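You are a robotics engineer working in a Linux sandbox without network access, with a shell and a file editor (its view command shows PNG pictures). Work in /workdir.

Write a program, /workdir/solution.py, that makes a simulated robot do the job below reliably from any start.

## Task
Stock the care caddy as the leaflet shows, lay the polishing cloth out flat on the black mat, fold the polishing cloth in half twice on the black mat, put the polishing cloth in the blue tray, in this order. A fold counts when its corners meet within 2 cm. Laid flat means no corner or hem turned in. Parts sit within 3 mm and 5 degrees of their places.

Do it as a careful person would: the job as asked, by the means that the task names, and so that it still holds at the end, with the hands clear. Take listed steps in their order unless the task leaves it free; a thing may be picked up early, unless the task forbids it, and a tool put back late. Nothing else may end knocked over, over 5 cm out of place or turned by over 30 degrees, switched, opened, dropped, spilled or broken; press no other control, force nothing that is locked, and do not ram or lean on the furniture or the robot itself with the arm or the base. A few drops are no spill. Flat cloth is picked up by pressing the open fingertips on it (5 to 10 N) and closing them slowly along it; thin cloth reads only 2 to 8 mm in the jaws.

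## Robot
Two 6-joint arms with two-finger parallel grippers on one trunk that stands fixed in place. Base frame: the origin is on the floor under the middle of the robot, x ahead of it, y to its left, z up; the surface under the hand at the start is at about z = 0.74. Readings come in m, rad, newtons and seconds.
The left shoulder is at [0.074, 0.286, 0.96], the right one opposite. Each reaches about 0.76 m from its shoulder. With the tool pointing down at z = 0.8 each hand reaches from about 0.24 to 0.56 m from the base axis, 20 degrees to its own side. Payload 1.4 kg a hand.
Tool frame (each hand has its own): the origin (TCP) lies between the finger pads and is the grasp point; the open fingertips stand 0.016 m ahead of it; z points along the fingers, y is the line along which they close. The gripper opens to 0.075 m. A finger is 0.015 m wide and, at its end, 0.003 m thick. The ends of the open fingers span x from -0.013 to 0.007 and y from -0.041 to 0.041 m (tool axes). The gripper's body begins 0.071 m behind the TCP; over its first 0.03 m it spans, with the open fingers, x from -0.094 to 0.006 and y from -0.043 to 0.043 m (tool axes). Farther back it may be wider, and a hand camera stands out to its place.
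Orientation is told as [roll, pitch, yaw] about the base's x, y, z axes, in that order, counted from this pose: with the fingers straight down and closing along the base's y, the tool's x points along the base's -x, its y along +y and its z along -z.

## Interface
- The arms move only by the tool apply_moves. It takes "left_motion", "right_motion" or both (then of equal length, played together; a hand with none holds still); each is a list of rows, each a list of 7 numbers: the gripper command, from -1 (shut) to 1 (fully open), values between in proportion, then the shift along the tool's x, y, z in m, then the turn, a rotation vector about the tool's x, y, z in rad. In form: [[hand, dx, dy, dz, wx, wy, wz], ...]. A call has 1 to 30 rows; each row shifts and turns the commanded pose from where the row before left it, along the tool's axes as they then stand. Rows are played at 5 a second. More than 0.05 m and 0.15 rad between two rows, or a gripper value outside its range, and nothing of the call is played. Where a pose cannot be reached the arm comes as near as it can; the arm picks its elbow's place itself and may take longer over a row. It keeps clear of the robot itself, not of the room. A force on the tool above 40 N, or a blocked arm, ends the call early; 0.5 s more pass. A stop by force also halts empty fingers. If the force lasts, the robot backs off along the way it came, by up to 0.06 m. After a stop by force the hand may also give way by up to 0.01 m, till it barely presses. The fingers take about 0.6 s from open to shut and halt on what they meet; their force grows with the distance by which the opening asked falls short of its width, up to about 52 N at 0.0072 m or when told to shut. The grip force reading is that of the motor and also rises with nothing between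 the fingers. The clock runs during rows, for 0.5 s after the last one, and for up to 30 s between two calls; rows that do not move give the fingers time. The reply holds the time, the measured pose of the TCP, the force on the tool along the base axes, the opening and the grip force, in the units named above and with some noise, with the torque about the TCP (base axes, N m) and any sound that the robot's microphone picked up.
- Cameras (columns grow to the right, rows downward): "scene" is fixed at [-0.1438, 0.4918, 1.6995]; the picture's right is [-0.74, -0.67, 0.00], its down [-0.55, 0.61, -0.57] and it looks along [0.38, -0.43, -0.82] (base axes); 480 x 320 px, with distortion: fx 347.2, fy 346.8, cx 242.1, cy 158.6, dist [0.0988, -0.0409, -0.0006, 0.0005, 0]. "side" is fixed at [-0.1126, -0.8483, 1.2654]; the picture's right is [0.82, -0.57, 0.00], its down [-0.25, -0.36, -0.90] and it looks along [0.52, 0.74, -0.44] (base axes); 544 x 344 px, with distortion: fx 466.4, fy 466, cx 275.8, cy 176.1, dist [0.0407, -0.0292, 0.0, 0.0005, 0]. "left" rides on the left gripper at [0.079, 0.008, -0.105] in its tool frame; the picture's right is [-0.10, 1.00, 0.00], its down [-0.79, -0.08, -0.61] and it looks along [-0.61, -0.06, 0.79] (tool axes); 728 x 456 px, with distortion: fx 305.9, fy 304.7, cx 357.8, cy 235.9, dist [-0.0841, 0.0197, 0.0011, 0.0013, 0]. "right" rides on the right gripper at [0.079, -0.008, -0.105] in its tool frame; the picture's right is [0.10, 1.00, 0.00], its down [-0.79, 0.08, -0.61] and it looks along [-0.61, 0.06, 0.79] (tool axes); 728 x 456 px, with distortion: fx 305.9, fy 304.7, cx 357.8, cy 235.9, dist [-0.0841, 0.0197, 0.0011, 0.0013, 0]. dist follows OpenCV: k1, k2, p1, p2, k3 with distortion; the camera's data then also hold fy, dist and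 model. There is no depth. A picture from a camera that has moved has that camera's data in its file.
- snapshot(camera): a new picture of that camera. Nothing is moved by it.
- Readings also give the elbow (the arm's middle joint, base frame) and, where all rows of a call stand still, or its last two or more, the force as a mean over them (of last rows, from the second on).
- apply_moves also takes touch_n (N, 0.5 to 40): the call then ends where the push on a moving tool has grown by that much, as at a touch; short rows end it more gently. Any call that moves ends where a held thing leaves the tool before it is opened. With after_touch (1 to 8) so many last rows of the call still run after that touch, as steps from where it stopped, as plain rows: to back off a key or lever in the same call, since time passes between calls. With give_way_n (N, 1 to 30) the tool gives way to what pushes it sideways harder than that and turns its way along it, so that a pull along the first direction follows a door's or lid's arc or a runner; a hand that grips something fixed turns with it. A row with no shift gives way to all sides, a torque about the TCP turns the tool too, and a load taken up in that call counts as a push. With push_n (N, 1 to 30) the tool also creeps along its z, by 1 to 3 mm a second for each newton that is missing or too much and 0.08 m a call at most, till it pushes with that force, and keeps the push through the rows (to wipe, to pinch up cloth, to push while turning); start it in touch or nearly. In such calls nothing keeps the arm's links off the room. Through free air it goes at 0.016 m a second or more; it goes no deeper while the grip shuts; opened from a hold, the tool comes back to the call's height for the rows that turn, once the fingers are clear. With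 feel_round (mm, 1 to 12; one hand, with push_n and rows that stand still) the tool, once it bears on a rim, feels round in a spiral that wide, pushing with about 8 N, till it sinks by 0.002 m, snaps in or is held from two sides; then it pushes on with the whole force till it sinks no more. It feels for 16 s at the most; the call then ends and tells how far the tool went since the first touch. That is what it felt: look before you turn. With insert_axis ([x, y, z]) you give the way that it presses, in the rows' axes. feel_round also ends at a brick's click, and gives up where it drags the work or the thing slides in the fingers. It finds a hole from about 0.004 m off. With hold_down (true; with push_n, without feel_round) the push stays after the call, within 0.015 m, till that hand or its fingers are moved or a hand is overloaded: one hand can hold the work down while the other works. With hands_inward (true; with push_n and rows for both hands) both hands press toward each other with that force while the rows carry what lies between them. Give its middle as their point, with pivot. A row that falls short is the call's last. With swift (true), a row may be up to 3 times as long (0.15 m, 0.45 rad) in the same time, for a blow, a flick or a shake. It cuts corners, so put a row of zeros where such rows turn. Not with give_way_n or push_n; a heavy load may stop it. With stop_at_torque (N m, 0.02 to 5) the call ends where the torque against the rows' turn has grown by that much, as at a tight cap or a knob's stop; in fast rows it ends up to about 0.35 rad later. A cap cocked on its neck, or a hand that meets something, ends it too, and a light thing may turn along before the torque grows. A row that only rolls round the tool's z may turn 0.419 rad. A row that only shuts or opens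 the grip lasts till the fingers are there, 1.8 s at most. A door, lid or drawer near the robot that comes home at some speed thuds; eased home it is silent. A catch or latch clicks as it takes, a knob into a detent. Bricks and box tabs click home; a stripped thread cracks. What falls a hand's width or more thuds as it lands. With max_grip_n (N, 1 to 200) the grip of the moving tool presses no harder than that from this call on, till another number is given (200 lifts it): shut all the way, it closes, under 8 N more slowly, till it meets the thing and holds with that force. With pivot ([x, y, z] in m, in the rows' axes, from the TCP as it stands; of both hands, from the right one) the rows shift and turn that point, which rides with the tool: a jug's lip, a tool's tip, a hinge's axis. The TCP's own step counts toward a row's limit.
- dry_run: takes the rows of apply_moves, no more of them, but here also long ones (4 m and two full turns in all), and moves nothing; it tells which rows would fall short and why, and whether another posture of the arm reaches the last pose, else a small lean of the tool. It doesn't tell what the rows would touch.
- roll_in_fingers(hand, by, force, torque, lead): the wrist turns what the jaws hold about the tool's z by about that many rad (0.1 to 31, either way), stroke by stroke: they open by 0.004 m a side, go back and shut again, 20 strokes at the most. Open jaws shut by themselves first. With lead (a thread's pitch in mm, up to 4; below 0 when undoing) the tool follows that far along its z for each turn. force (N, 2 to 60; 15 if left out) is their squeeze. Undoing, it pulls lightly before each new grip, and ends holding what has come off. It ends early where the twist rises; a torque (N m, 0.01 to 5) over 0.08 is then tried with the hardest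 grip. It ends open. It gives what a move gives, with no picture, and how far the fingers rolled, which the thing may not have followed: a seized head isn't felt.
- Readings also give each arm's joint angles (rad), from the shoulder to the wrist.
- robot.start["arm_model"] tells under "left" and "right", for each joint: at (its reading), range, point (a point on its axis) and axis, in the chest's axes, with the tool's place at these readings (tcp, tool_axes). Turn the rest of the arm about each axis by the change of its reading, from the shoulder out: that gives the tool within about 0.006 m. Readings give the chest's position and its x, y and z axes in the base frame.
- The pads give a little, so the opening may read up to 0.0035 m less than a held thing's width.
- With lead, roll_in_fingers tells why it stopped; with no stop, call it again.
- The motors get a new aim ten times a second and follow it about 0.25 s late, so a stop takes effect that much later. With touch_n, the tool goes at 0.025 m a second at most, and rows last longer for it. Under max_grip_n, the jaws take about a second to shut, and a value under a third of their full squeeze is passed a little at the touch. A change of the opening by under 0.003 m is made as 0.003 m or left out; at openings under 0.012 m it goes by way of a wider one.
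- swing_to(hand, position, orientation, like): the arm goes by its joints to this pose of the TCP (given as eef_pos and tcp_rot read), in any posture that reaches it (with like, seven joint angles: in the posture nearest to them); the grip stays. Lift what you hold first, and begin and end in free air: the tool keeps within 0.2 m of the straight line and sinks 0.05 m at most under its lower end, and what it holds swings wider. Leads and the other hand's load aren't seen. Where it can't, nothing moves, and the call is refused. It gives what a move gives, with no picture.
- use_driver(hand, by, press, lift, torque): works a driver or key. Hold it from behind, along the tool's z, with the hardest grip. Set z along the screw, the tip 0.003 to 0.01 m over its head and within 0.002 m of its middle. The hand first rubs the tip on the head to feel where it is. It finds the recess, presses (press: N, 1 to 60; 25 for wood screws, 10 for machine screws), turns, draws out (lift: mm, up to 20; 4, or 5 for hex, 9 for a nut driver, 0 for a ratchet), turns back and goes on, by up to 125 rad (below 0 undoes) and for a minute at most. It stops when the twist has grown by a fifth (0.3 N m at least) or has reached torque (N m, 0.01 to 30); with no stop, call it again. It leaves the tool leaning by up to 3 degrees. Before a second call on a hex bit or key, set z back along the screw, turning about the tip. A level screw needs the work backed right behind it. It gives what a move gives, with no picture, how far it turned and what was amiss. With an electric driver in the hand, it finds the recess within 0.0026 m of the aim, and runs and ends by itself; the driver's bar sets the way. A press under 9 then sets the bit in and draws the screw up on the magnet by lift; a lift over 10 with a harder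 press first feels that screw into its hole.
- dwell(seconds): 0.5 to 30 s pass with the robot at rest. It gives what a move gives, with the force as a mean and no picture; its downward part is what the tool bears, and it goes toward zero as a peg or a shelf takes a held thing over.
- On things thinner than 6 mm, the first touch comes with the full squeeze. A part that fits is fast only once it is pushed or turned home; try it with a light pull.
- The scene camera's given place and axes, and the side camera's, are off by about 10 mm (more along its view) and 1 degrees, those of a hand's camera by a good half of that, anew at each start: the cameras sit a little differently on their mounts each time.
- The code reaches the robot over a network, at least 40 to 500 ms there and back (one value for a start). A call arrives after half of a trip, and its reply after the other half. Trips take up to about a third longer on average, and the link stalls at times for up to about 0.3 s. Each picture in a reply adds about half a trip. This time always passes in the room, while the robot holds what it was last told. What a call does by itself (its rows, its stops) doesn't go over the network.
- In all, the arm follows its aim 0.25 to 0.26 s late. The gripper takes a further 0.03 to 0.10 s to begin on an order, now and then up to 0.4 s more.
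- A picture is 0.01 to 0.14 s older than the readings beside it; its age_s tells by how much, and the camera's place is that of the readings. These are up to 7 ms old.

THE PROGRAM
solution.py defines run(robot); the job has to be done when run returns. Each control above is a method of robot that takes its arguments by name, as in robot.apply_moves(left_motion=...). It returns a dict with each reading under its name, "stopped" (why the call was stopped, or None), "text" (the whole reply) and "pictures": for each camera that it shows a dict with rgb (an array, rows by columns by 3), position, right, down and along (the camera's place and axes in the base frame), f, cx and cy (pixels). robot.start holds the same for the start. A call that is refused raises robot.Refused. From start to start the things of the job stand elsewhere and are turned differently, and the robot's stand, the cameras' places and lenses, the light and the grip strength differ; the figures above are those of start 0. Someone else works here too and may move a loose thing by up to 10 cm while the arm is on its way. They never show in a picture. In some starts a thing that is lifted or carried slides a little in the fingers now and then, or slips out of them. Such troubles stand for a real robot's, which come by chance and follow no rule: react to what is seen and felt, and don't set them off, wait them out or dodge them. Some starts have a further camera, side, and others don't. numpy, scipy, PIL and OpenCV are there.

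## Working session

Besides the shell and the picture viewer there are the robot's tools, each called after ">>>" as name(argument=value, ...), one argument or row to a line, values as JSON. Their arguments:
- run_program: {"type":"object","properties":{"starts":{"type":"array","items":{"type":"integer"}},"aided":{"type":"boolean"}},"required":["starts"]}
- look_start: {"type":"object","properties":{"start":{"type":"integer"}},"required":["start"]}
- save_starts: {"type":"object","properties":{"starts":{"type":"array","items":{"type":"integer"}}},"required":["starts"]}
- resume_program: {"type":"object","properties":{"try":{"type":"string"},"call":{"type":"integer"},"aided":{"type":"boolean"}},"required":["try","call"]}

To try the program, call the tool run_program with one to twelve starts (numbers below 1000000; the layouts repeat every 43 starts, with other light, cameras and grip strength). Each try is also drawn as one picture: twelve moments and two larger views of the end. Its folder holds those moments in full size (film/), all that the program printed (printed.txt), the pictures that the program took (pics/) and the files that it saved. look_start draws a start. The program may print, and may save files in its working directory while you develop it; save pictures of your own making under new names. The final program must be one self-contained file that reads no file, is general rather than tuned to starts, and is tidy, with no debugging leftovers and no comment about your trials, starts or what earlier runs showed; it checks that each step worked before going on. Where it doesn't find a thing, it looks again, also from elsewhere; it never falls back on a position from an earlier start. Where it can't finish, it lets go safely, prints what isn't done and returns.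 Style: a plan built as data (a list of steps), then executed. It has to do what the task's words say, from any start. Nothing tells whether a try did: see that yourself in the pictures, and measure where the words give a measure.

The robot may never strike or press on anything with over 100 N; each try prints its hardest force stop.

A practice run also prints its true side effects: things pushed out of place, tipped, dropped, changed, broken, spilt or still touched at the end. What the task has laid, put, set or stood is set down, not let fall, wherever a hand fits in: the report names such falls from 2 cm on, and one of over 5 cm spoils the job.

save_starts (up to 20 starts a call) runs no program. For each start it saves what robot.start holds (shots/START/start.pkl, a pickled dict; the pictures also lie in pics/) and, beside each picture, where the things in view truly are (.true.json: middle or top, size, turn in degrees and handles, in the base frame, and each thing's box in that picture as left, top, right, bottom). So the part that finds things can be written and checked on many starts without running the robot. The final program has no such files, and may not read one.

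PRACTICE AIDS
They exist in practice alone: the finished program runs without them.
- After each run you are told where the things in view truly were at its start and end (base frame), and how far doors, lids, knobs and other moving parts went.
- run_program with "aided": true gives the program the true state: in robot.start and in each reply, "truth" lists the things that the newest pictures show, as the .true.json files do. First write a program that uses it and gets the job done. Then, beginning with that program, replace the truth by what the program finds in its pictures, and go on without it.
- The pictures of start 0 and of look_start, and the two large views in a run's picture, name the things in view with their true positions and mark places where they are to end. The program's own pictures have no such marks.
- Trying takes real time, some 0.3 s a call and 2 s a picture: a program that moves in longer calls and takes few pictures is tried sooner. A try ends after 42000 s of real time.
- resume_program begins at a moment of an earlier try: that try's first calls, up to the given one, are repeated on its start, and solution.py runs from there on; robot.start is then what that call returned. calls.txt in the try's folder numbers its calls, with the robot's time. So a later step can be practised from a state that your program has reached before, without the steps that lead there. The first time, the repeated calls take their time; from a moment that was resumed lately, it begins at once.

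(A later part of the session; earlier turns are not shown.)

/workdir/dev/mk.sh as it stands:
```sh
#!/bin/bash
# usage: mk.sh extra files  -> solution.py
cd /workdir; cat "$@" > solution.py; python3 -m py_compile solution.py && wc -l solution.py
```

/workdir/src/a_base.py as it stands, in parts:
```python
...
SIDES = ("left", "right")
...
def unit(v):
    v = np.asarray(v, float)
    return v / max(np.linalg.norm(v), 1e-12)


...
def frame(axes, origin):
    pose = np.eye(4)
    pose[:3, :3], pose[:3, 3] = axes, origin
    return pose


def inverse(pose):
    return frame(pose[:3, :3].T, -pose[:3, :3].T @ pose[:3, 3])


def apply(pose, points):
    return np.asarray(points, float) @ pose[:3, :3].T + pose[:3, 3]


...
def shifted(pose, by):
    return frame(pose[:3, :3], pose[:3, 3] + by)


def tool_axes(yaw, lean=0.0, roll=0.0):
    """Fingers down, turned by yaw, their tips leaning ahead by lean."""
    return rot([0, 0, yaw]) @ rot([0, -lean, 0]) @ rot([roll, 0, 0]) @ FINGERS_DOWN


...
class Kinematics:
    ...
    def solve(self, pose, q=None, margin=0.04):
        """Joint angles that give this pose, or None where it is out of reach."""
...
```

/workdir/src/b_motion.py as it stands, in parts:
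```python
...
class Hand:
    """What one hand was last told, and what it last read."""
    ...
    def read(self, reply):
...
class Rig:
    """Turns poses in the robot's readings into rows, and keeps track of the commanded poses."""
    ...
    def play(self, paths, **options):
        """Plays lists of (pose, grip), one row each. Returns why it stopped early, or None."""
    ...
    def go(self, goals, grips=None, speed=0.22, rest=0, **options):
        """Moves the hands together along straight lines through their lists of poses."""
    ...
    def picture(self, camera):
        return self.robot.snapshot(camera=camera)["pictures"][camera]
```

>>> run_program(
  starts=[0,1,5],
  aided=true,
)

```text
start 0: the program ran to its end; ended at 25 s after 33 calls; force stops 0; side effects: none; picture: runs/005_start0/film.png
truly, at the start (base frame, m): floor oil bottle middle [0.245, -0.443, 0.79], turned -50.0 degrees; beeswax jar middle [0.261, -0.24, 0.76], turned -5.0 degrees; felt buffer middle [0.305, -0.36, 0.764], turned 150.0 degrees; light stain pot middle [0.306, -0.436, 0.763], turned -168.0 degrees; dark stain pot middle [0.224, -0.334, 0.763], turned -3.0 degrees; polishing cloth middle [0.533, 0.367, 0.763], its own corners [[0.502, 0.348, 0.741], [0.568, 0.28, 0.741], [0.49, 0.31, 0.763], [0.569, 0.472, 0.741]], 20% lying open; black mat top [0.353, 0.03, 0.744], turned -90.0 degrees; tray top [0.276, 0.393, 0.744], turned -92.0 degrees; care caddy middle [0.423, -0.295, 0.753], turned -90.0 degrees; leaflet middle [0.667, -0.212, 0.873], turned -90.0 degrees; blue tray middle [0.276, 0.393, 0.75], turned -92.0 degrees; yellow plug middle [0.33, -0.58, 0.747], turned -90.0 degrees
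truly, at the end (base frame, m): floor oil bottle middle [0.245, -0.443, 0.79], turned -50.0 degrees; beeswax jar middle [0.261, -0.24, 0.76], turned -5.0 degrees; felt buffer middle [0.305, -0.36, 0.764], turned 150.0 degrees; light stain pot middle [0.306, -0.436, 0.763], turned -168.0 degrees; dark stain pot middle [0.224, -0.334, 0.763], turned -3.0 degrees; polishing cloth middle [0.533, 0.367, 0.763], its own corners [[0.502, 0.348, 0.741], [0.568, 0.28, 0.741], [0.49, 0.31, 0.763], [0.569, 0.472, 0.741]], 20% lying open; black mat top [0.353, 0.03, 0.744], turned -90.0 degrees; tray top [0.276, 0.393, 0.744], turned -92.0 degrees; blue tray middle [0.276, 0.393, 0.75], turned -92.0 degrees; care caddy middle [0.423, -0.295, 0.753], turned -90.0 degrees; shipping label middle [0.323, 0.655, 0.815], turned -90.0 degrees; label feeder middle [0.349, 0.655, 0.777], turned -90.0 degrees; yellow plug middle [0.33, -0.58, 0.747], turned -90.0 degrees; leaflet middle [0.667, -0.212, 0.873], turned -90.0 degrees; yellow lead middle [0.231, -0.61, 0.743]; yellow plug middle [0.33, -0.64, 0.747], turned -90.0 degrees
/workdir/runs/005_start0 ['.link', 'solution.py', 'printed.txt', 'pics'] True 1798406976.5561824 2
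left [-0.003   0.0008 -0.0011] [0.012 0.006 0.003] None
right [0.0003 0.0022 0.0016] [ 0.002  0.008 -0.   ] None
left [-0.0021 -0.0009 -0.0002] [-0.001 -0.002  0.003] None
right [-0.0028 -0.0005 -0.001 ] [ 0.004  0.007 -0.01 ] None
left [-0.0019 -0.0024  0.0039] [-0.003 -0.008  0.002] None
right [0.0011 0.0017 0.0011] [ 0.01  -0.006  0.   ] None
left [ 0.0009 -0.0004 -0.0021] [ 0.003  0.01  -0.006] None
right [ 0.0002 -0.0011 -0.0016] [0.001 0.015 0.004] None
left [-0.002  -0.0001 -0.0055] [0.008 0.014 0.004] None
right [-0.0005 -0.0027 -0.0033] [-0.01   0.008 -0.004] None
left [-0.005   0.0002  0.0014] [-0.008  0.007  0.005] None
right [-0.0076  0.0016 -0.0017] [ 0.009  0.005 -0.003] None
left [ 0.0052 -0.0016 -0.0019] [ 0.007 -0.001 -0.013] None
right [ 0.0027  0.0005 -0.0027] [-0.005 -0.002  0.009] None
left [ 0.0013 -0.0002  0.0021] [-0.013 -0.008 -0.005] None
right [-0.0026 -0.0019  0.0022] [ 0.013 -0.009  0.001] None
left [ 0.0021 -0.003  -0.0005] [ 0.001 -0.009  0.006] None
right [ 0.0046  0.0018 -0.0011] [-0.     0.     0.002] None
left [-0.0067 -0.0035  0.0034] [ 0.004  0.005 -0.012] None
left [ 0.0025 -0.0028  0.005 ] [ 0.002 -0.005 -0.003] None
left [ 0.0017 -0.0028  0.0045] [ 0.002 -0.002 -0.003] None
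1798407032.2746067

start 1: the program ran to its end; ended at 28 s after 33 calls; force stops 0; side effects: none; picture: runs/005_start1/film.png
truly, at the start (base frame, m): floor oil bottle middle [0.496, -0.47, 0.79], turned -82.0 degrees; beeswax jar middle [0.398, -0.307, 0.76], turned -86.0 degrees; felt buffer middle [0.374, -0.43, 0.764], turned 149.0 degrees; light stain pot middle [0.309, -0.308, 0.763], turned 63.0 degrees; dark stain pot middle [0.312, -0.244, 0.763], turned -3.0 degrees; polishing cloth middle [0.656, 0.312, 0.762], its own corners [[0.618, 0.295, 0.741], [0.689, 0.221, 0.741], [0.615, 0.256, 0.757], [0.686, 0.434, 0.741]], 21% lying open; black mat top [0.453, -0.02, 0.744], turned -90.0 degrees; tray top [0.409, 0.331, 0.744], turned -96.0 degrees; yellow lead middle [0.331, -0.66, 0.743]; yellow plug middle [0.43, -0.63, 0.747], turned -90.0 degrees; blue tray middle [0.409, 0.331, 0.75], turned -96.0 degrees; yellow plug middle [0.43, -0.69, 0.747], turned -90.0 degrees; care caddy middle [0.523, -0.345, 0.753], turned -90.0 degrees; gypsum cube middle [0.523, -0.698, 0.775], turned -90.0 degrees; red plug middle [0.43, -0.774, 0.747], turned -90.0 degrees; cement cube middle [0.523, -0.776, 0.775], turned -90.0 degrees
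truly, at the end (base frame, m): floor oil bottle middle [0.496, -0.47, 0.79], turned -82.0 degrees; beeswax jar middle [0.398, -0.307, 0.76], turned -86.0 degrees; felt buffer middle [0.374, -0.43, 0.764], turned 149.0 degrees; light stain pot middle [0.309, -0.308, 0.763], turned 63.0 degrees; dark stain pot middle [0.312, -0.244, 0.763], turned -3.0 degrees; polishing cloth middle [0.656, 0.312, 0.762], its own corners [[0.618, 0.295, 0.741], [0.689, 0.221, 0.741], [0.615, 0.256, 0.757], [0.686, 0.434, 0.741]], 21% lying open; black mat top [0.453, -0.02, 0.744], turned -90.0 degrees; tray top [0.409, 0.331, 0.744], turned -96.0 degrees; blue tray middle [0.409, 0.331, 0.75], turned -96.0 degrees; care caddy middle [0.523, -0.345, 0.753], turned -90.0 degrees; label feeder middle [0.449, 0.605, 0.777], turned -90.0 degrees; shipping label middle [0.423, 0.605, 0.815], turned -90.0 degrees; yellow plug middle [0.43, -0.63, 0.747], turned -90.0 degrees; yellow lead middle [0.331, -0.66, 0.743]; red tape gun middle [0.457, 0.734, 0.769], turned 2.0 degrees
/workdir/runs/005_start1 ['.link', 'solution.py', 'printed.txt', 'pics'] True 1798406981.1655369 2
left [ 0.0016  0.0002 -0.0017] [-0.     0.003  0.004] None
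right [-0.003  -0.0006 -0.0011] [0.003 0.    0.002] None
left [-0.0011  0.0029 -0.0009] [-0.005  0.002 -0.002] None
right [-0.0021 -0.001  -0.0003] [ 0.005  0.    -0.   ] None
left [-0.0037 -0.0004  0.0009] [-0.001  0.002  0.004] None
right [-0.0022  0.0015  0.0017] [ 0.007 -0.003 -0.008] None
left [ 0.0009  0.0008 -0.0011] [ 0.003  0.013 -0.002] None
right [ 0.0011 -0.001  -0.0019] [-0.002  0.012  0.004] None
left [ 0.0001 -0.0001 -0.0046] [0.006 0.005 0.001] None
right [-0.0002 -0.0006 -0.005 ] [-0.01   0.009 -0.007] None
left [-0.0059 -0.0007  0.0016] [-0.003  0.012  0.   ] None
right [-0.0051  0.0011  0.0024] [ 0.004  0.003 -0.   ] None
left [ 0.005   0.     -0.0021] [ 0.005 -0.009 -0.015] None
right [ 0.0046  0.0003 -0.0011] [-0.003 -0.001  0.012] None
left [-0.0015  0.0013  0.0016] [-0.008 -0.003 -0.003] None
right [-0.0005 -0.0015  0.0031] [ 0.011 -0.004  0.003] None
left [ 0.0028  0.     -0.0019] [-0.001 -0.002  0.002] None
right [ 0.0028  0.0032 -0.0015] [ 0.003 -0.001 -0.001] None
left [-0.0176 -0.002   0.0026] [-0.002  0.012 -0.04 ] None
left [-0.02   -0.0016 -0.0077] [-0.001  0.028 -0.038] None
left [-0.0146 -0.0015 -0.0023] [ 0.     0.009 -0.038] None
1798407039.4095123

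start 5: the program ran to its end; ended at 41 s after 33 calls; force stops 0; side effects: none; picture: runs/005_start5/film.png
truly, at the start (base frame, m): floor oil bottle middle [0.219, -0.456, 0.79], turned -174.0 degrees; beeswax jar middle [0.288, -0.432, 0.76], turned 9.0 degrees; felt buffer middle [0.3, -0.551, 0.764], turned -9.0 degrees; light stain pot middle [0.24, -0.352, 0.763], turned -49.0 degrees; dark stain pot middle [0.279, -0.297, 0.763], turned -172.0 degrees; polishing cloth middle [0.47, 0.301, 0.76], its own corners [[0.431, 0.285, 0.741], [0.487, 0.192, 0.741], [0.421, 0.252, 0.747], [0.538, 0.385, 0.743]], 22% lying open; black mat top [0.353, -0.07, 0.744], turned -90.0 degrees; tray top [0.283, 0.285, 0.744], turned -92.0 degrees; care caddy middle [0.423, -0.395, 0.753], turned -90.0 degrees; blue tray middle [0.283, 0.285, 0.75], turned -92.0 degrees; leaflet middle [0.679, -0.193, 0.873], turned -100.0 degrees
truly, at the end (base frame, m): floor oil bottle middle [0.219, -0.456, 0.79], turned -174.0 degrees; beeswax jar middle [0.288, -0.432, 0.76], turned 9.0 degrees; felt buffer middle [0.3, -0.551, 0.764], turned -9.0 degrees; light stain pot middle [0.24, -0.352, 0.763], turned -49.0 degrees; dark stain pot middle [0.279, -0.297, 0.763], turned -172.0 degrees; polishing cloth middle [0.47, 0.301, 0.76], its own corners [[0.431, 0.285, 0.741], [0.487, 0.192, 0.741], [0.421, 0.252, 0.747], [0.538, 0.385, 0.743]], 22% lying open; black mat top [0.353, -0.07, 0.744], turned -90.0 degrees; tray top [0.283, 0.285, 0.744], turned -92.0 degrees; blue tray middle [0.283, 0.285, 0.75], turned -92.0 degrees; care caddy middle [0.423, -0.395, 0.753], turned -90.0 degrees; shipping label middle [0.323, 0.555, 0.815], turned -90.0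 degrees; label feeder middle [0.349, 0.555, 0.777], turned -90.0 degrees; red tape gun middle [0.357, 0.684, 0.769], turned 2.0 degrees; leaflet middle [0.679, -0.193, 0.873], turned -100.0 degrees; yellow plug middle [0.33, -0.68, 0.747], turned -90.0 degrees
/workdir/runs/005_start5 ['.link', 'solution.py', 'printed.txt', 'pics'] True 1798406976.68758 2
left [ 0.      0.0007 -0.0013] [0.012 0.003 0.002] None
right [-0.0036  0.0028 -0.0008] [ 0.004  0.011 -0.002] None
left [-0.0025  0.0018 -0.0016] [ 0.002 -0.001  0.   ] None
right [-0.0042 -0.0012 -0.0011] [0.006 0.008 0.004] None
left [-0.0023  0.0001  0.0014] [ 0.    -0.004  0.004] None
right [-0.0061  0.0009  0.0013] [ 0.004  0.008 -0.007] None
left [ 0.0014  0.0011 -0.0013] [ 0.005  0.013 -0.004] None
right [ 0.0003  0.0009 -0.0017] [0.    0.014 0.002] None
left [ 0.0015 -0.0003 -0.0053] [0.007 0.012 0.002] None
right [-0.0002 -0.0011 -0.0063] [-0.006  0.009 -0.005] None
left [-0.0053 -0.0013  0.    ] [-0.008  0.008  0.002] None
right [-0.0043  0.0023  0.0005] [ 0.004  0.006 -0.007] None
left [ 0.0032 -0.0022 -0.0016] [ 0.005 -0.006 -0.01 ] None
right [ 0.0028  0.0014 -0.0007] [-0.005 -0.002  0.01 ] None
left [-0.0023  0.0014  0.0008] [-0.012 -0.004 -0.005] None
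right [-0.0011 -0.0002  0.0015] [0.007 0.001 0.002] None
left [ 0.0029 -0.0026 -0.0026] [ 0.    -0.006  0.004] None
right [ 0.003   0.0007 -0.0028] [-0.003 -0.002 -0.002] None
left [ 0.0007 -0.0017  0.0027] [-0.    -0.008 -0.014] None
left [0.0006 0.0006 0.0015] [-0.    -0.007 -0.004] None
left [0.0006 0.0006 0.0014] [-0.    -0.007 -0.004] None
1798407056.0984066
```

```bash
cd /workdir; cat > dev/sheet.py <<'E'
import sys,cv2,numpy as np,glob,os
def sheet(ims,out,cols=3,w=640,labels=None):
    ims=[cv2.resize(i,(w,int(w*i.shape[0]/i.shape[1])),interpolation=cv2.INTER_AREA if w<i.shape[1] else cv2.INTER_CUBIC) for i in ims]
    h=max(i.shape[0] for i in ims)
    ims=[np.pad(i,((0,h-i.shape[0]),(0,0),(0,0))) for i in ims]
    if labels:
        for i,l in zip(ims,labels): cv2.putText(i,str(l),(4,16),0,0.55,(0,0,0),3); cv2.putText(i,str(l),(4,16),0,0.55,(0,255,255),1)
    while len(ims)%cols: ims.append(np.zeros_like(ims[0]))
    cv2.imwrite(out,np.vstack([np.hstack(ims[i:i+cols]) for i in range(0,len(ims),cols)]))
if __name__=='__main__':
    cols,w=int(sys.argv[1]),int(sys.argv[2]); fs=sys.argv[3:]
    sheet([cv2.imread(f) for f in fs],'/workdir/view/a.png',cols,w,[f.split('/')[-3][-8:]+' '+os.path.basename(f)[:-4] if f.count('/')>1 else f for f in fs])
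E
python3 dev/sheet.py 4 400 $(ls runs/005_start0/pics/*_left.png | tail -12) $(ls runs/005_start0/pics/*_right.png | tail -8)
python3 - <<'E'
import cv2,glob,numpy as np
o=[]
for s in (0,1,5):
    f=sorted(glob.glob(f'/workdir/runs/005_start{s}/pics/*_left.png'))[-3]
    o.append(cv2.imread(f))
    f=sorted(glob.glob(f'/workdir/runs/005_start{s}/pics/*_left.png'))[-2]
    o.append(cv2.imread(f))
cv2.imwrite('/workdir/view/b.png',np.vstack([np.hstack(o[i:i+2]) for i in (0,2,4)]))
E
```

```text
(no output)
```

View /workdir/view/a.png

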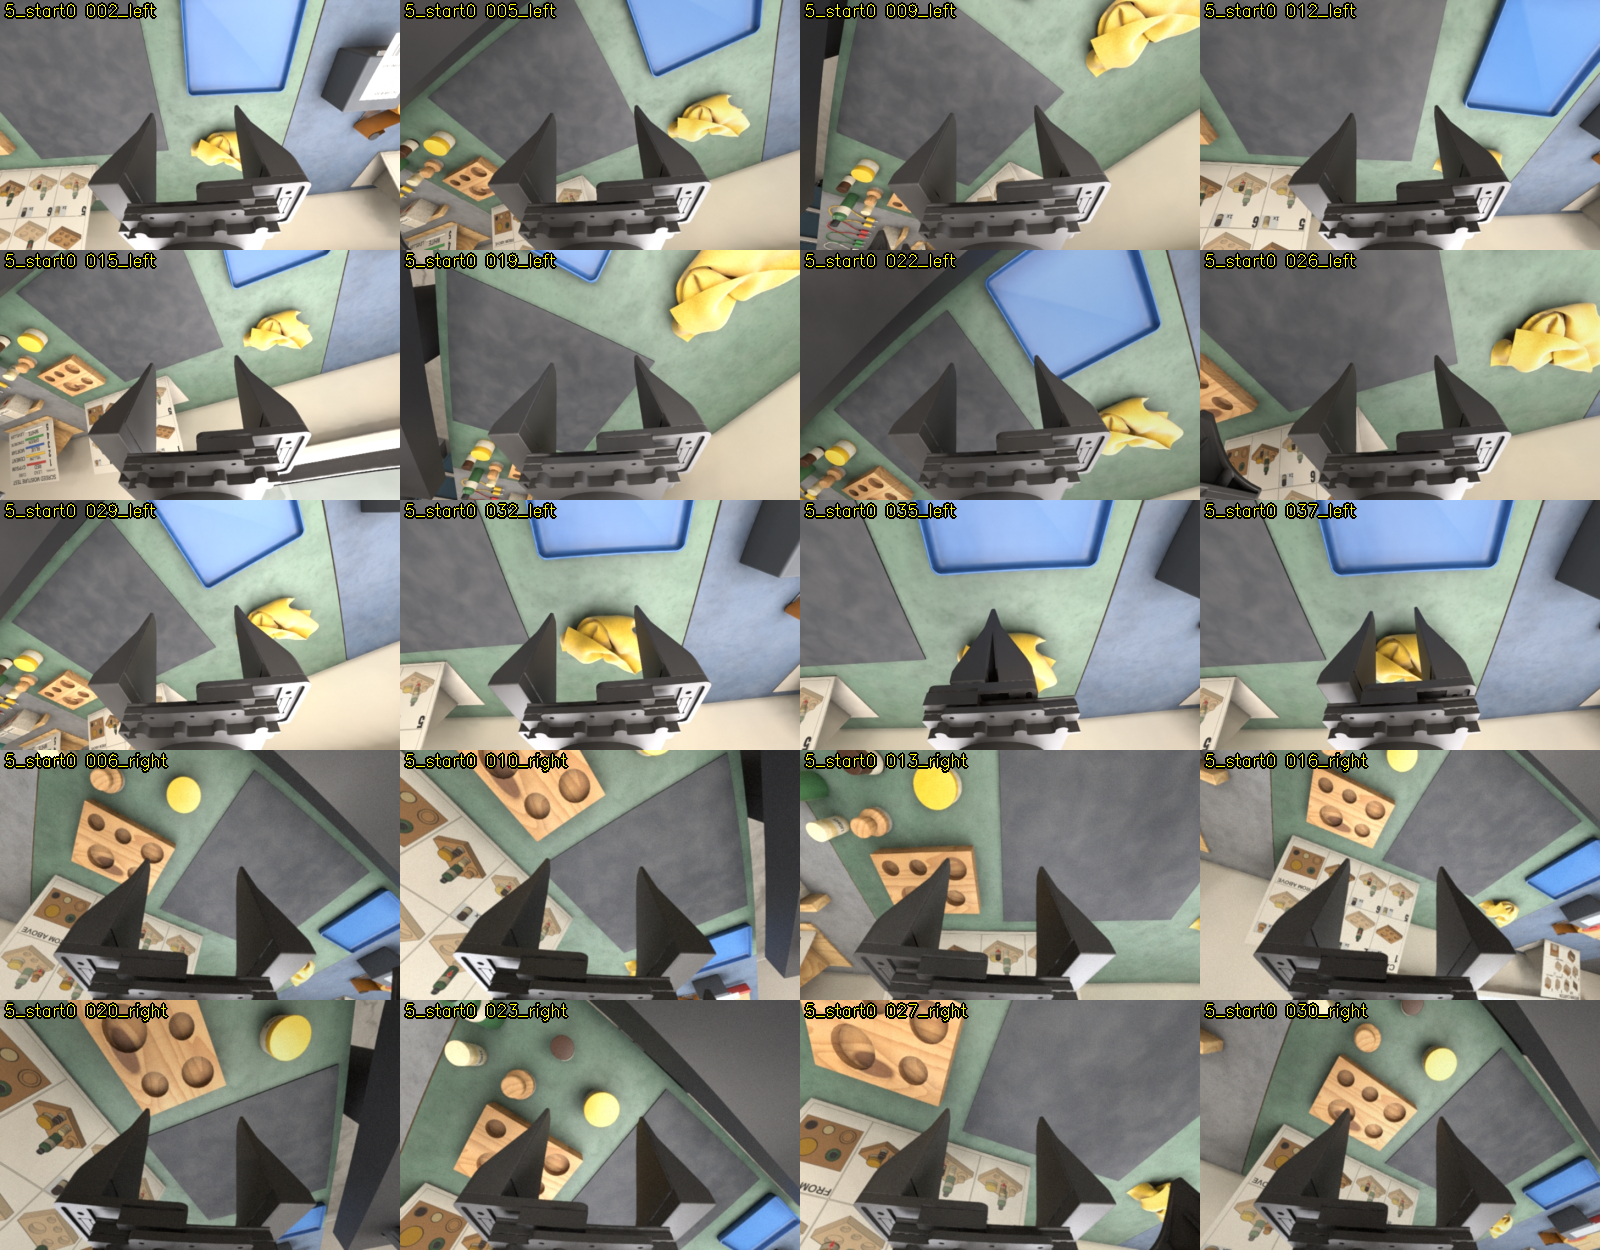

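View /workdir/view/b.png

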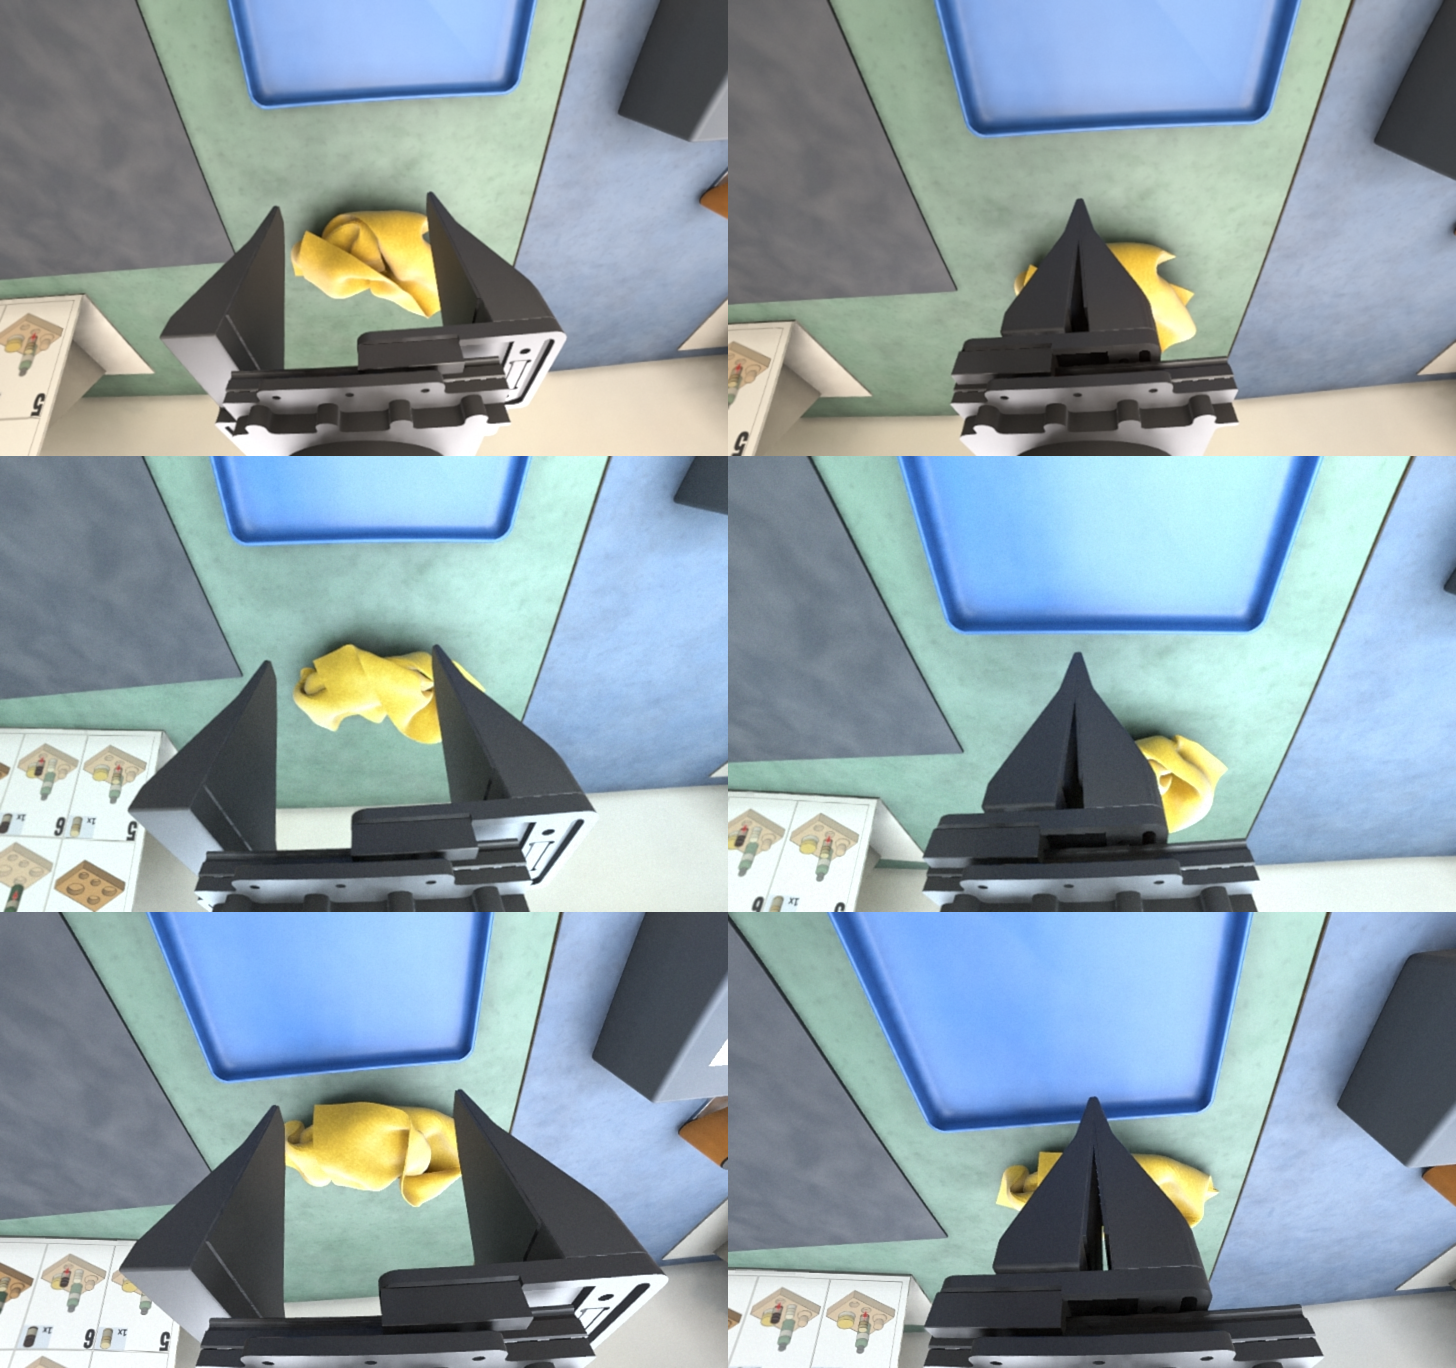

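```bash
cd /workdir; cat > src/c_view.py <<'E'


class View:
    """A picture with its lens, and the camera's pose (right, down, along) in the base frame."""

    def __init__(self, picture):
        self.rgb = np.ascontiguousarray(picture["rgb"], np.uint8)
        self.height, self.width = self.rgb.shape[:2]
        self.focal = np.array([picture["f"], picture.get("fy", picture["f"])], float)
        self.centre = np.array([picture["cx"], picture["cy"]], float)
        self.dist = np.array(picture.get("dist", np.zeros(5)), float)
        axes = np.column_stack([picture["right"], picture["down"], picture["along"]])
        self.told = frame(Rotation.from_matrix(axes).as_matrix(), picture["position"])
        self.pose = self.told.copy()

    def lens(self, local):
        """Pixels of points given in the camera's own axes; nan where they are far out of sight."""
        depth = np.maximum(local[..., 2], 1e-6)
        x, y = local[..., 0] / depth, local[..., 1] / depth
        r2 = x * x + y * y
        k1, k2, p1, p2, k3 = self.dist
        gain = np.where(r2 < 4.0, 1 + r2 * (k1 + r2 * (k2 + r2 * k3)), np.nan)
        u = x * gain + 2 * p1 * x * y + p2 * (r2 + 2 * x * x)
        v = y * gain + p1 * (r2 + 2 * y * y) + 2 * p2 * x * y
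        return np.stack([u, v], -1) * self.focal + self.centre

    def project(self, points, pose=None):
        return self.lens(apply(inverse(self.pose if pose is None else pose), points))

    def local_rays(self, pixels):
        matrix = np.array([[self.focal[0], 0, self.centre[0]], [0, self.focal[1], self.centre[1]], [0, 0, 1]])
        pixels = np.asarray(pixels, float)
        flat = cv2.undistortPointsIter(pixels.reshape(-1, 1, 2), matrix, self.dist, None, None,
                                       (cv2.TERM_CRITERIA_COUNT, 20, 0)).reshape(pixels.shape)
        return np.concatenate([flat, np.ones_like(flat[..., :1])], -1)

    def rays(self, pixels):
        return self.local_rays(pixels) @ self.pose[:3, :3].T

    def on_plane(self, pixels, z):
        rays, eye = self.rays(pixels), self.pose[:3, 3]
        return eye + rays * ((z - eye[2]) / np.minimum(rays[..., 2:], -1e-6))

    def inside(self, pixels, margin=0):
        u, v = pixels[..., 0], pixels[..., 1]
        return (u >= margin) & (v >= margin) & (u <= self.width - 1 - margin) & (v <= self.height - 1 - margin)


def sample(image, pixels):
    """The image's values at these pixels (rows by columns by 2); zero outside."""
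    pixels = np.nan_to_num(pixels, nan=-9.0).astype(np.float32)
    return cv2.remap(image, pixels[..., 0], pixels[..., 1], cv2.INTER_LINEAR, borderValue=0)
E
cat > dev/lib.py <<'E'
import sys,pickle,glob,json,os
_ns={}
for f in sorted(glob.glob('/workdir/src/*.py')): exec(compile(open(f).read(),f,'exec'),globals())
sys.path.insert(0,'/workdir/dev')
from sheet import sheet
np.set_printoptions(precision=4,suppress=True,linewidth=160)
def start(s): return pickle.load(open(f'/workdir/shots/{s}/start.pkl','rb'))
def truth(s):
    th={}
    for f in glob.glob(f'/workdir/shots/{s}/pics/*.true.json'):
        for t in json.load(open(f))['things']: th[t['name']]=t
    return th
STARTS=sorted(int(x) for x in os.listdir('/workdir/shots'))
E
python3 - <<'E'
import sys; sys.path.insert(0,'/workdir/dev')
from lib import *
for s in range(8):
    st=start(s)
    for side in SIDES:
        h=Hand(st,side); v=View(st['pictures'][side])
        m=inverse(h.pose)@v.told
        print(s,side,m[:3,3],m[:3,2], v.project(apply(h.pose,[[0,-.0375,.016],[0,.0375,.016]])).round(0).ravel())
E
cat > dev/x_cloth1.py <<'E'

import pickle, time, os, sys
def run(robot):
    rig = Rig(robot)
    L, R = rig.hands['left'], rig.hands['right']
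    f = open('log.txt','w')
    def T(): return {t['name']: t for t in rig.reply['truth']}
    truth = T()
    mat = np.array(truth['black mat']['top']); cl = truth['polishing cloth']
    def say(tag, *cams):
        for c in cams: rig.reply['truth'] = robot.snapshot(camera=c)['truth']
        c = T().get('polishing cloth', {})
        print(tag, round(time.time()%10000), rig.reply['t'], np.round(L.pose[:3,3],3), L.width, np.round(L.force,1), rig.reply['stopped'], c.get('own_corners'), c.get('lies_open'), file=f, flush=True)
    def P(h, p, dyaw=0, lean=0):
        d = np.array(p[:2])-h.arm.base; az = math.atan2(d[1], d[0])
        for extra in range(0, 90, 5):
            X = frame(tool_axes(az+dyaw, np.radians(lean+extra)), p)
            if h.arm.solve(X) is not None: return X
    c = np.array(cl['own_corners'][1]); mid = np.array(cl['centre'])
    g = c + 0.02*unit((mid-c)*[1,1,0]); g[2] = 0.765
    G = P(L, g+[0,0,0.03])
    rig.go({'left': shifted(G,[0,0,0.04]), 'right': P(R,[0.25,-0.25,0.95])}, rest=1); say('above','left')
    rig.go({'left': shifted(G,[0,0,-0.01])})
    rig.go({'left': shifted(G,[0,0,-0.06])}, speed=0.025, touch_n=5); say('touch')
    rig.play({'left': [(L.aim, g) for g in np.linspace(1,-1,10)]+[(L.aim,-1)]*3}); say('closed','left')
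    rig.go({'left': shifted(L.aim,[0,0,0.05])}, speed=0.1); say('up5','left')
    rig.go({'left': [P(L,[g[0]-0.05,g[1],0.95],0,20), P(L,[mat[0]+0.02,mat[1]+0.06,1.18],0,50)]}, speed=0.15, rest=5); say('high','left','right','scene','side')
    rig.go({'right': P(R,[mat[0]-0.15,mat[1]-0.15,0.9],0,50)}); say('look','right')
    rig.go({'left': [P(L,[mat[0]+0.10,mat[1]+0.06,1.1],0,50), P(L,[mat[0]-0.1,mat[1]+0.06,0.8],0,0)], 'right': P(R,[0.25,-0.2,0.95])}, speed=0.1, rest=3); say('laid','left','right','scene','side')
    rig.go({'left': L.aim}, grips={'left':1}, rest=4); rig.go({'left': P(L,[0.3,0.2,0.95])}); say('free','left','right','scene','side')
E
dev/mk.sh src/a_base.py src/b_motion.py dev/x_cloth1.py
```

```text
0 left [ 0.0783  0.0093 -0.105 ] [-0.6085 -0.0589  0.7914] [277. 218. 434. 205.]
0 right [ 0.0788 -0.008  -0.1043] [-0.6087  0.0592  0.7912] [278. 206. 436. 219.]
1 left [ 0.0776  0.0073 -0.105 ] [-0.6096 -0.0581  0.7906] [280. 216. 438. 203.]
1 right [ 0.0795 -0.0079 -0.1044] [-0.6092  0.0619  0.7906] [277. 207. 435. 220.]
2 left [ 0.0792  0.0097 -0.1049] [-0.6082 -0.0619  0.7914] [277. 220. 434. 207.]
2 right [ 0.0789 -0.008  -0.1045] [-0.6094  0.0585  0.7907] [279. 206. 436. 219.]
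3 left [ 0.0806  0.0066 -0.1054] [-0.6098 -0.0603  0.7902] [284. 220. 440. 208.]
3 right [ 0.0792 -0.0071 -0.1046] [-0.6083  0.0587  0.7915] [277. 207. 434. 220.]
4 left [ 0.0783  0.0062 -0.1049] [-0.6099 -0.0589  0.7903] [283. 217. 441. 204.]
4 right [ 0.0794 -0.0076 -0.1045] [-0.6097  0.0609  0.7903] [277. 207. 435. 220.]
5 left [ 0.0801  0.0098 -0.1053] [-0.6101 -0.0598  0.7901] [277. 220. 433. 207.]
5 right [ 0.0787 -0.0075 -0.1046] [-0.6093  0.059   0.7907] [278. 205. 435. 219.]
6 left [ 0.0814  0.007  -0.1052] [-0.6083 -0.0579  0.7916] [283. 223. 438. 210.]
6 right [ 0.0792 -0.0073 -0.1043] [-0.6091  0.062   0.7906] [276. 207. 434. 219.]
7 left [ 0.0773  0.0085 -0.1047] [-0.6091 -0.0596  0.7908] [278. 216. 436. 203.]
7 right [ 0.0794 -0.0083 -0.1046] [-0.6072  0.0606  0.7922] [279. 208. 436. 220.]
243 solution.py
```

>>> run_program(
  starts=[1,4],
  aided=true,
)

```text
start 1: the program ran to its end; ended at 34 s after 26 calls; force stops 0; side effects: none; picture: runs/006_start1/film.png
truly, at the start (base frame, m): floor oil bottle middle [0.496, -0.47, 0.79], turned -82.0 degrees; beeswax jar middle [0.398, -0.307, 0.76], turned -86.0 degrees; felt buffer middle [0.374, -0.43, 0.764], turned 149.0 degrees; light stain pot middle [0.309, -0.308, 0.763], turned 63.0 degrees; dark stain pot middle [0.312, -0.244, 0.763], turned -3.0 degrees; polishing cloth middle [0.656, 0.312, 0.762], its own corners [[0.618, 0.295, 0.741], [0.689, 0.221, 0.741], [0.615, 0.256, 0.757], [0.686, 0.434, 0.741]], 21% lying open; black mat top [0.453, -0.02, 0.744], turned -90.0 degrees; tray top [0.409, 0.331, 0.744], turned -96.0 degrees; yellow lead middle [0.331, -0.66, 0.743]; yellow plug middle [0.43, -0.63, 0.747], turned -90.0 degrees; blue tray middle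 [0.409, 0.331, 0.75], turned -96.0 degrees; yellow plug middle [0.43, -0.69, 0.747], turned -90.0 degrees; care caddy middle [0.523, -0.345, 0.753], turned -90.0 degrees; gypsum cube middle [0.523, -0.698, 0.775], turned -90.0 degrees; red plug middle [0.43, -0.774, 0.747], turned -90.0 degrees; cement cube middle [0.523, -0.776, 0.775], turned -90.0 degrees
truly, at the end (base frame, m): floor oil bottle middle [0.496, -0.47, 0.79], turned -82.0 degrees; beeswax jar middle [0.398, -0.307, 0.76], turned -86.0 degrees; felt buffer middle [0.374, -0.43, 0.764], turned 149.0 degrees; light stain pot middle [0.309, -0.308, 0.763], turned 63.0 degrees; dark stain pot middle [0.312, -0.244, 0.763], turned -3.0 degrees; polishing cloth middle [0.398, 0.066, 0.761], its own corners [[0.448, 0.013, 0.745], [0.334, 0.056, 0.746], [0.473, -0.016, 0.745], [0.478, 0.095, 0.748]], 23% lying open; black mat top [0.453, -0.02, 0.744], turned -90.0 degrees; tray top [0.409, 0.331, 0.744], turned -96.0 degrees; blue tray middle [0.409, 0.331, 0.75], turned -96.0 degrees; care caddy middle [0.523, -0.345, 0.753], turned -90.0 degrees; shipping label middle [0.423, 0.605, 0.815], turned -90.0 degrees

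start 4: the program ran to its end; ended at 31 s after 26 calls; force stops 0; side effects: none; picture: runs/006_start4/film.png
truly, at the start (base frame, m): floor oil bottle middle [0.307, -0.371, 0.79], turned -9.0 degrees; beeswax jar middle [0.217, -0.405, 0.76], turned -30.0 degrees; felt buffer middle [0.242, -0.295, 0.764], turned 134.0 degrees; light stain pot middle [0.311, -0.217, 0.763], turned -86.0 degrees; dark stain pot middle [0.202, -0.18, 0.763], turned -34.0 degrees; polishing cloth middle [0.54, 0.347, 0.757], its own corners [[0.495, 0.348, 0.741], [0.536, 0.25, 0.741], [0.476, 0.334, 0.753], [0.635, 0.452, 0.742]], 24% lying open; black mat top [0.353, 0.03, 0.744], turned -90.0 degrees; tray top [0.282, 0.381, 0.744], turned -91.0 degrees; care caddy middle [0.423, -0.295, 0.753], turned -90.0 degrees; blue tray middle [0.282, 0.381, 0.75], turned -91.0 degrees; leaflet middle [0.706, -0.135, 0.873], turned -89.0 degrees
truly, at the end (base frame, m): floor oil bottle middle [0.307, -0.371, 0.79], turned -9.0 degrees; beeswax jar middle [0.217, -0.405, 0.76], turned -30.0 degrees; felt buffer middle [0.242, -0.295, 0.764], turned 134.0 degrees; light stain pot middle [0.311, -0.217, 0.763], turned -86.0 degrees; dark stain pot middle [0.202, -0.18, 0.763], turned -34.0 degrees; polishing cloth middle [0.486, 0.094, 0.759], its own corners [[0.415, 0.029, 0.758], [0.418, 0.2, 0.745], [0.465, 0.159, 0.745], [0.524, 0.044, 0.745]], 30% lying open; black mat top [0.353, 0.03, 0.744], turned -90.0 degrees; tray top [0.282, 0.381, 0.744], turned -91.0 degrees; care caddy middle [0.423, -0.295, 0.753], turned -90.0 degrees; yellow plug middle [0.33, -0.58, 0.747], turned -90.0 degrees; yellow lead middle [0.231, -0.61, 0.743]; blue tray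 middle [0.282, 0.381, 0.75], turned -91.0 degrees
```

```bash
cd /workdir; cat runs/006_start*/log.txt; python3 dev/sheet.py 5 380 $(ls runs/006_start1/pics/*.png | tail -n +5) $(ls runs/006_start4/pics/*.png | tail -n +5 | head -14)
```

```text
above 7135 2.9 [0.678 0.24  0.83 ] 0.075 [-0.7 -0.2  1. ] None [[0.618, 0.295, 0.741], [0.689, 0.221, 0.741], [0.615, 0.256, 0.757], [0.686, 0.434, 0.741]] 0.21
touch 7144 6.8 [0.69  0.238 0.754] 0.075 [-1.9  0.3  2.6] None [[0.618, 0.295, 0.741], [0.689, 0.221, 0.741], [0.616, 0.255, 0.759], [0.687, 0.434, 0.741]] 0.22
closed 7169 11.1 [0.692 0.239 0.753] 0.0025 [-0.9  0.2  2.4] None [[0.616, 0.291, 0.741], [0.689, 0.214, 0.741], [0.612, 0.252, 0.761], [0.693, 0.428, 0.742]] 0.23
up5 7180 12.6 [0.676 0.241 0.767] 0.0025 [ 2.2 -0.3 -1.3] None [[0.61, 0.298, 0.741], [0.667, 0.212, 0.75], [0.599, 0.258, 0.772], [0.697, 0.424, 0.745]] 0.23
high 7218 18.1 [0.475 0.041 1.174] 0.0025 [-0.4  0.1 -0.9] None [[0.473, 0.029, 0.948], [0.472, 0.023, 1.135], [0.513, -0.028, 0.99], [0.449, 0.084, 0.871]] 0.16
look 7234 21.2 [0.475 0.041 1.174] 0.0025 [-0.2 -0.6 -0.3] None [[0.477, 0.03, 0.949], [0.472, 0.023, 1.135], [0.51, -0.031, 0.991], [0.446, 0.088, 0.872]] 0.16
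laid 7277 27.9 [0.357 0.04  0.807] 0.0025 [-0.4  0.3  0.2] None [[0.449, 0.013, 0.745], [0.337, 0.045, 0.771], [0.477, -0.014, 0.745], [0.478, 0.095, 0.748]] 0.22
free 7301 32.8 [0.302 0.199 0.949] 0.075 [0.5 0.2 0.4] None [[0.448, 0.013, 0.745], [0.334, 0.056, 0.746], [0.473, -0.016, 0.745], [0.478, 0.095, 0.748]] 0.23
above 7134 2.2 [0.533 0.27  0.836] 0.0749 [-0.3  1.2 -0.1] None [[0.495, 0.348, 0.741], [0.536, 0.25, 0.741], [0.476, 0.334, 0.753], [0.635, 0.452, 0.742]] 0.24
touch 7149 6.2 [0.541 0.27  0.76 ] 0.0749 [ 1.3 -0.1  1.5] stopped in row 10 (left hand): the force on the tool changed by as much as was asked; the commanded pose now lies on the row's line, as far along as the tool got [[0.489, 0.343, 0.741], [0.546, 0.247, 0.741], [0.479, 0.324, 0.774], [0.634, 0.461, 0.742]] 0.26
closed 7215 14.9 [0.541 0.271 0.761] 0.0066 [0.8 0.2 2.2] None [[0.491, 0.328, 0.741], [0.545, 0.249, 0.741], [0.478, 0.298, 0.769], [0.622, 0.456, 0.742]] 0.26
up5 7227 16.5 [0.536 0.271 0.798] 0.0046 [ 2.8  0.6 -0.3] None [[0.491, 0.327, 0.741], [0.54, 0.257, 0.764], [0.475, 0.308, 0.775], [0.622, 0.456, 0.742]] 0.25
high 7265 21.5 [0.373 0.087 1.171] 0.0043 [-0.4  0.5 -1.2] None [[0.387, 0.062, 1.022], [0.386, 0.057, 1.156], [0.348, 0.116, 1.113], [0.446, 0.034, 0.917]] 0.11
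look 7275 23.8 [0.373 0.087 1.171] 0.0043 [ 0.3  0.3 -0.8] None [[0.386, 0.059, 1.023], [0.386, 0.057, 1.156], [0.348, 0.115, 1.114], [0.449, 0.036, 0.917]] 0.11
laid 7295 26.0 [0.45  0.089 1.102] 0.0043 [-0.5  0.1 -0.2] None [[0.465, 0.059, 0.954], [0.465, 0.06, 1.088], [0.422, 0.114, 1.044], [0.534, 0.043, 0.85]] 0.11
free 7312 30.2 [0.377 0.253 1.147] 0.0749 [ 0.5 -0.5  0. ] None [[0.415, 0.029, 0.758], [0.418, 0.2, 0.745], [0.465, 0.159, 0.745], [0.524, 0.044, 0.745]] 0.3
```

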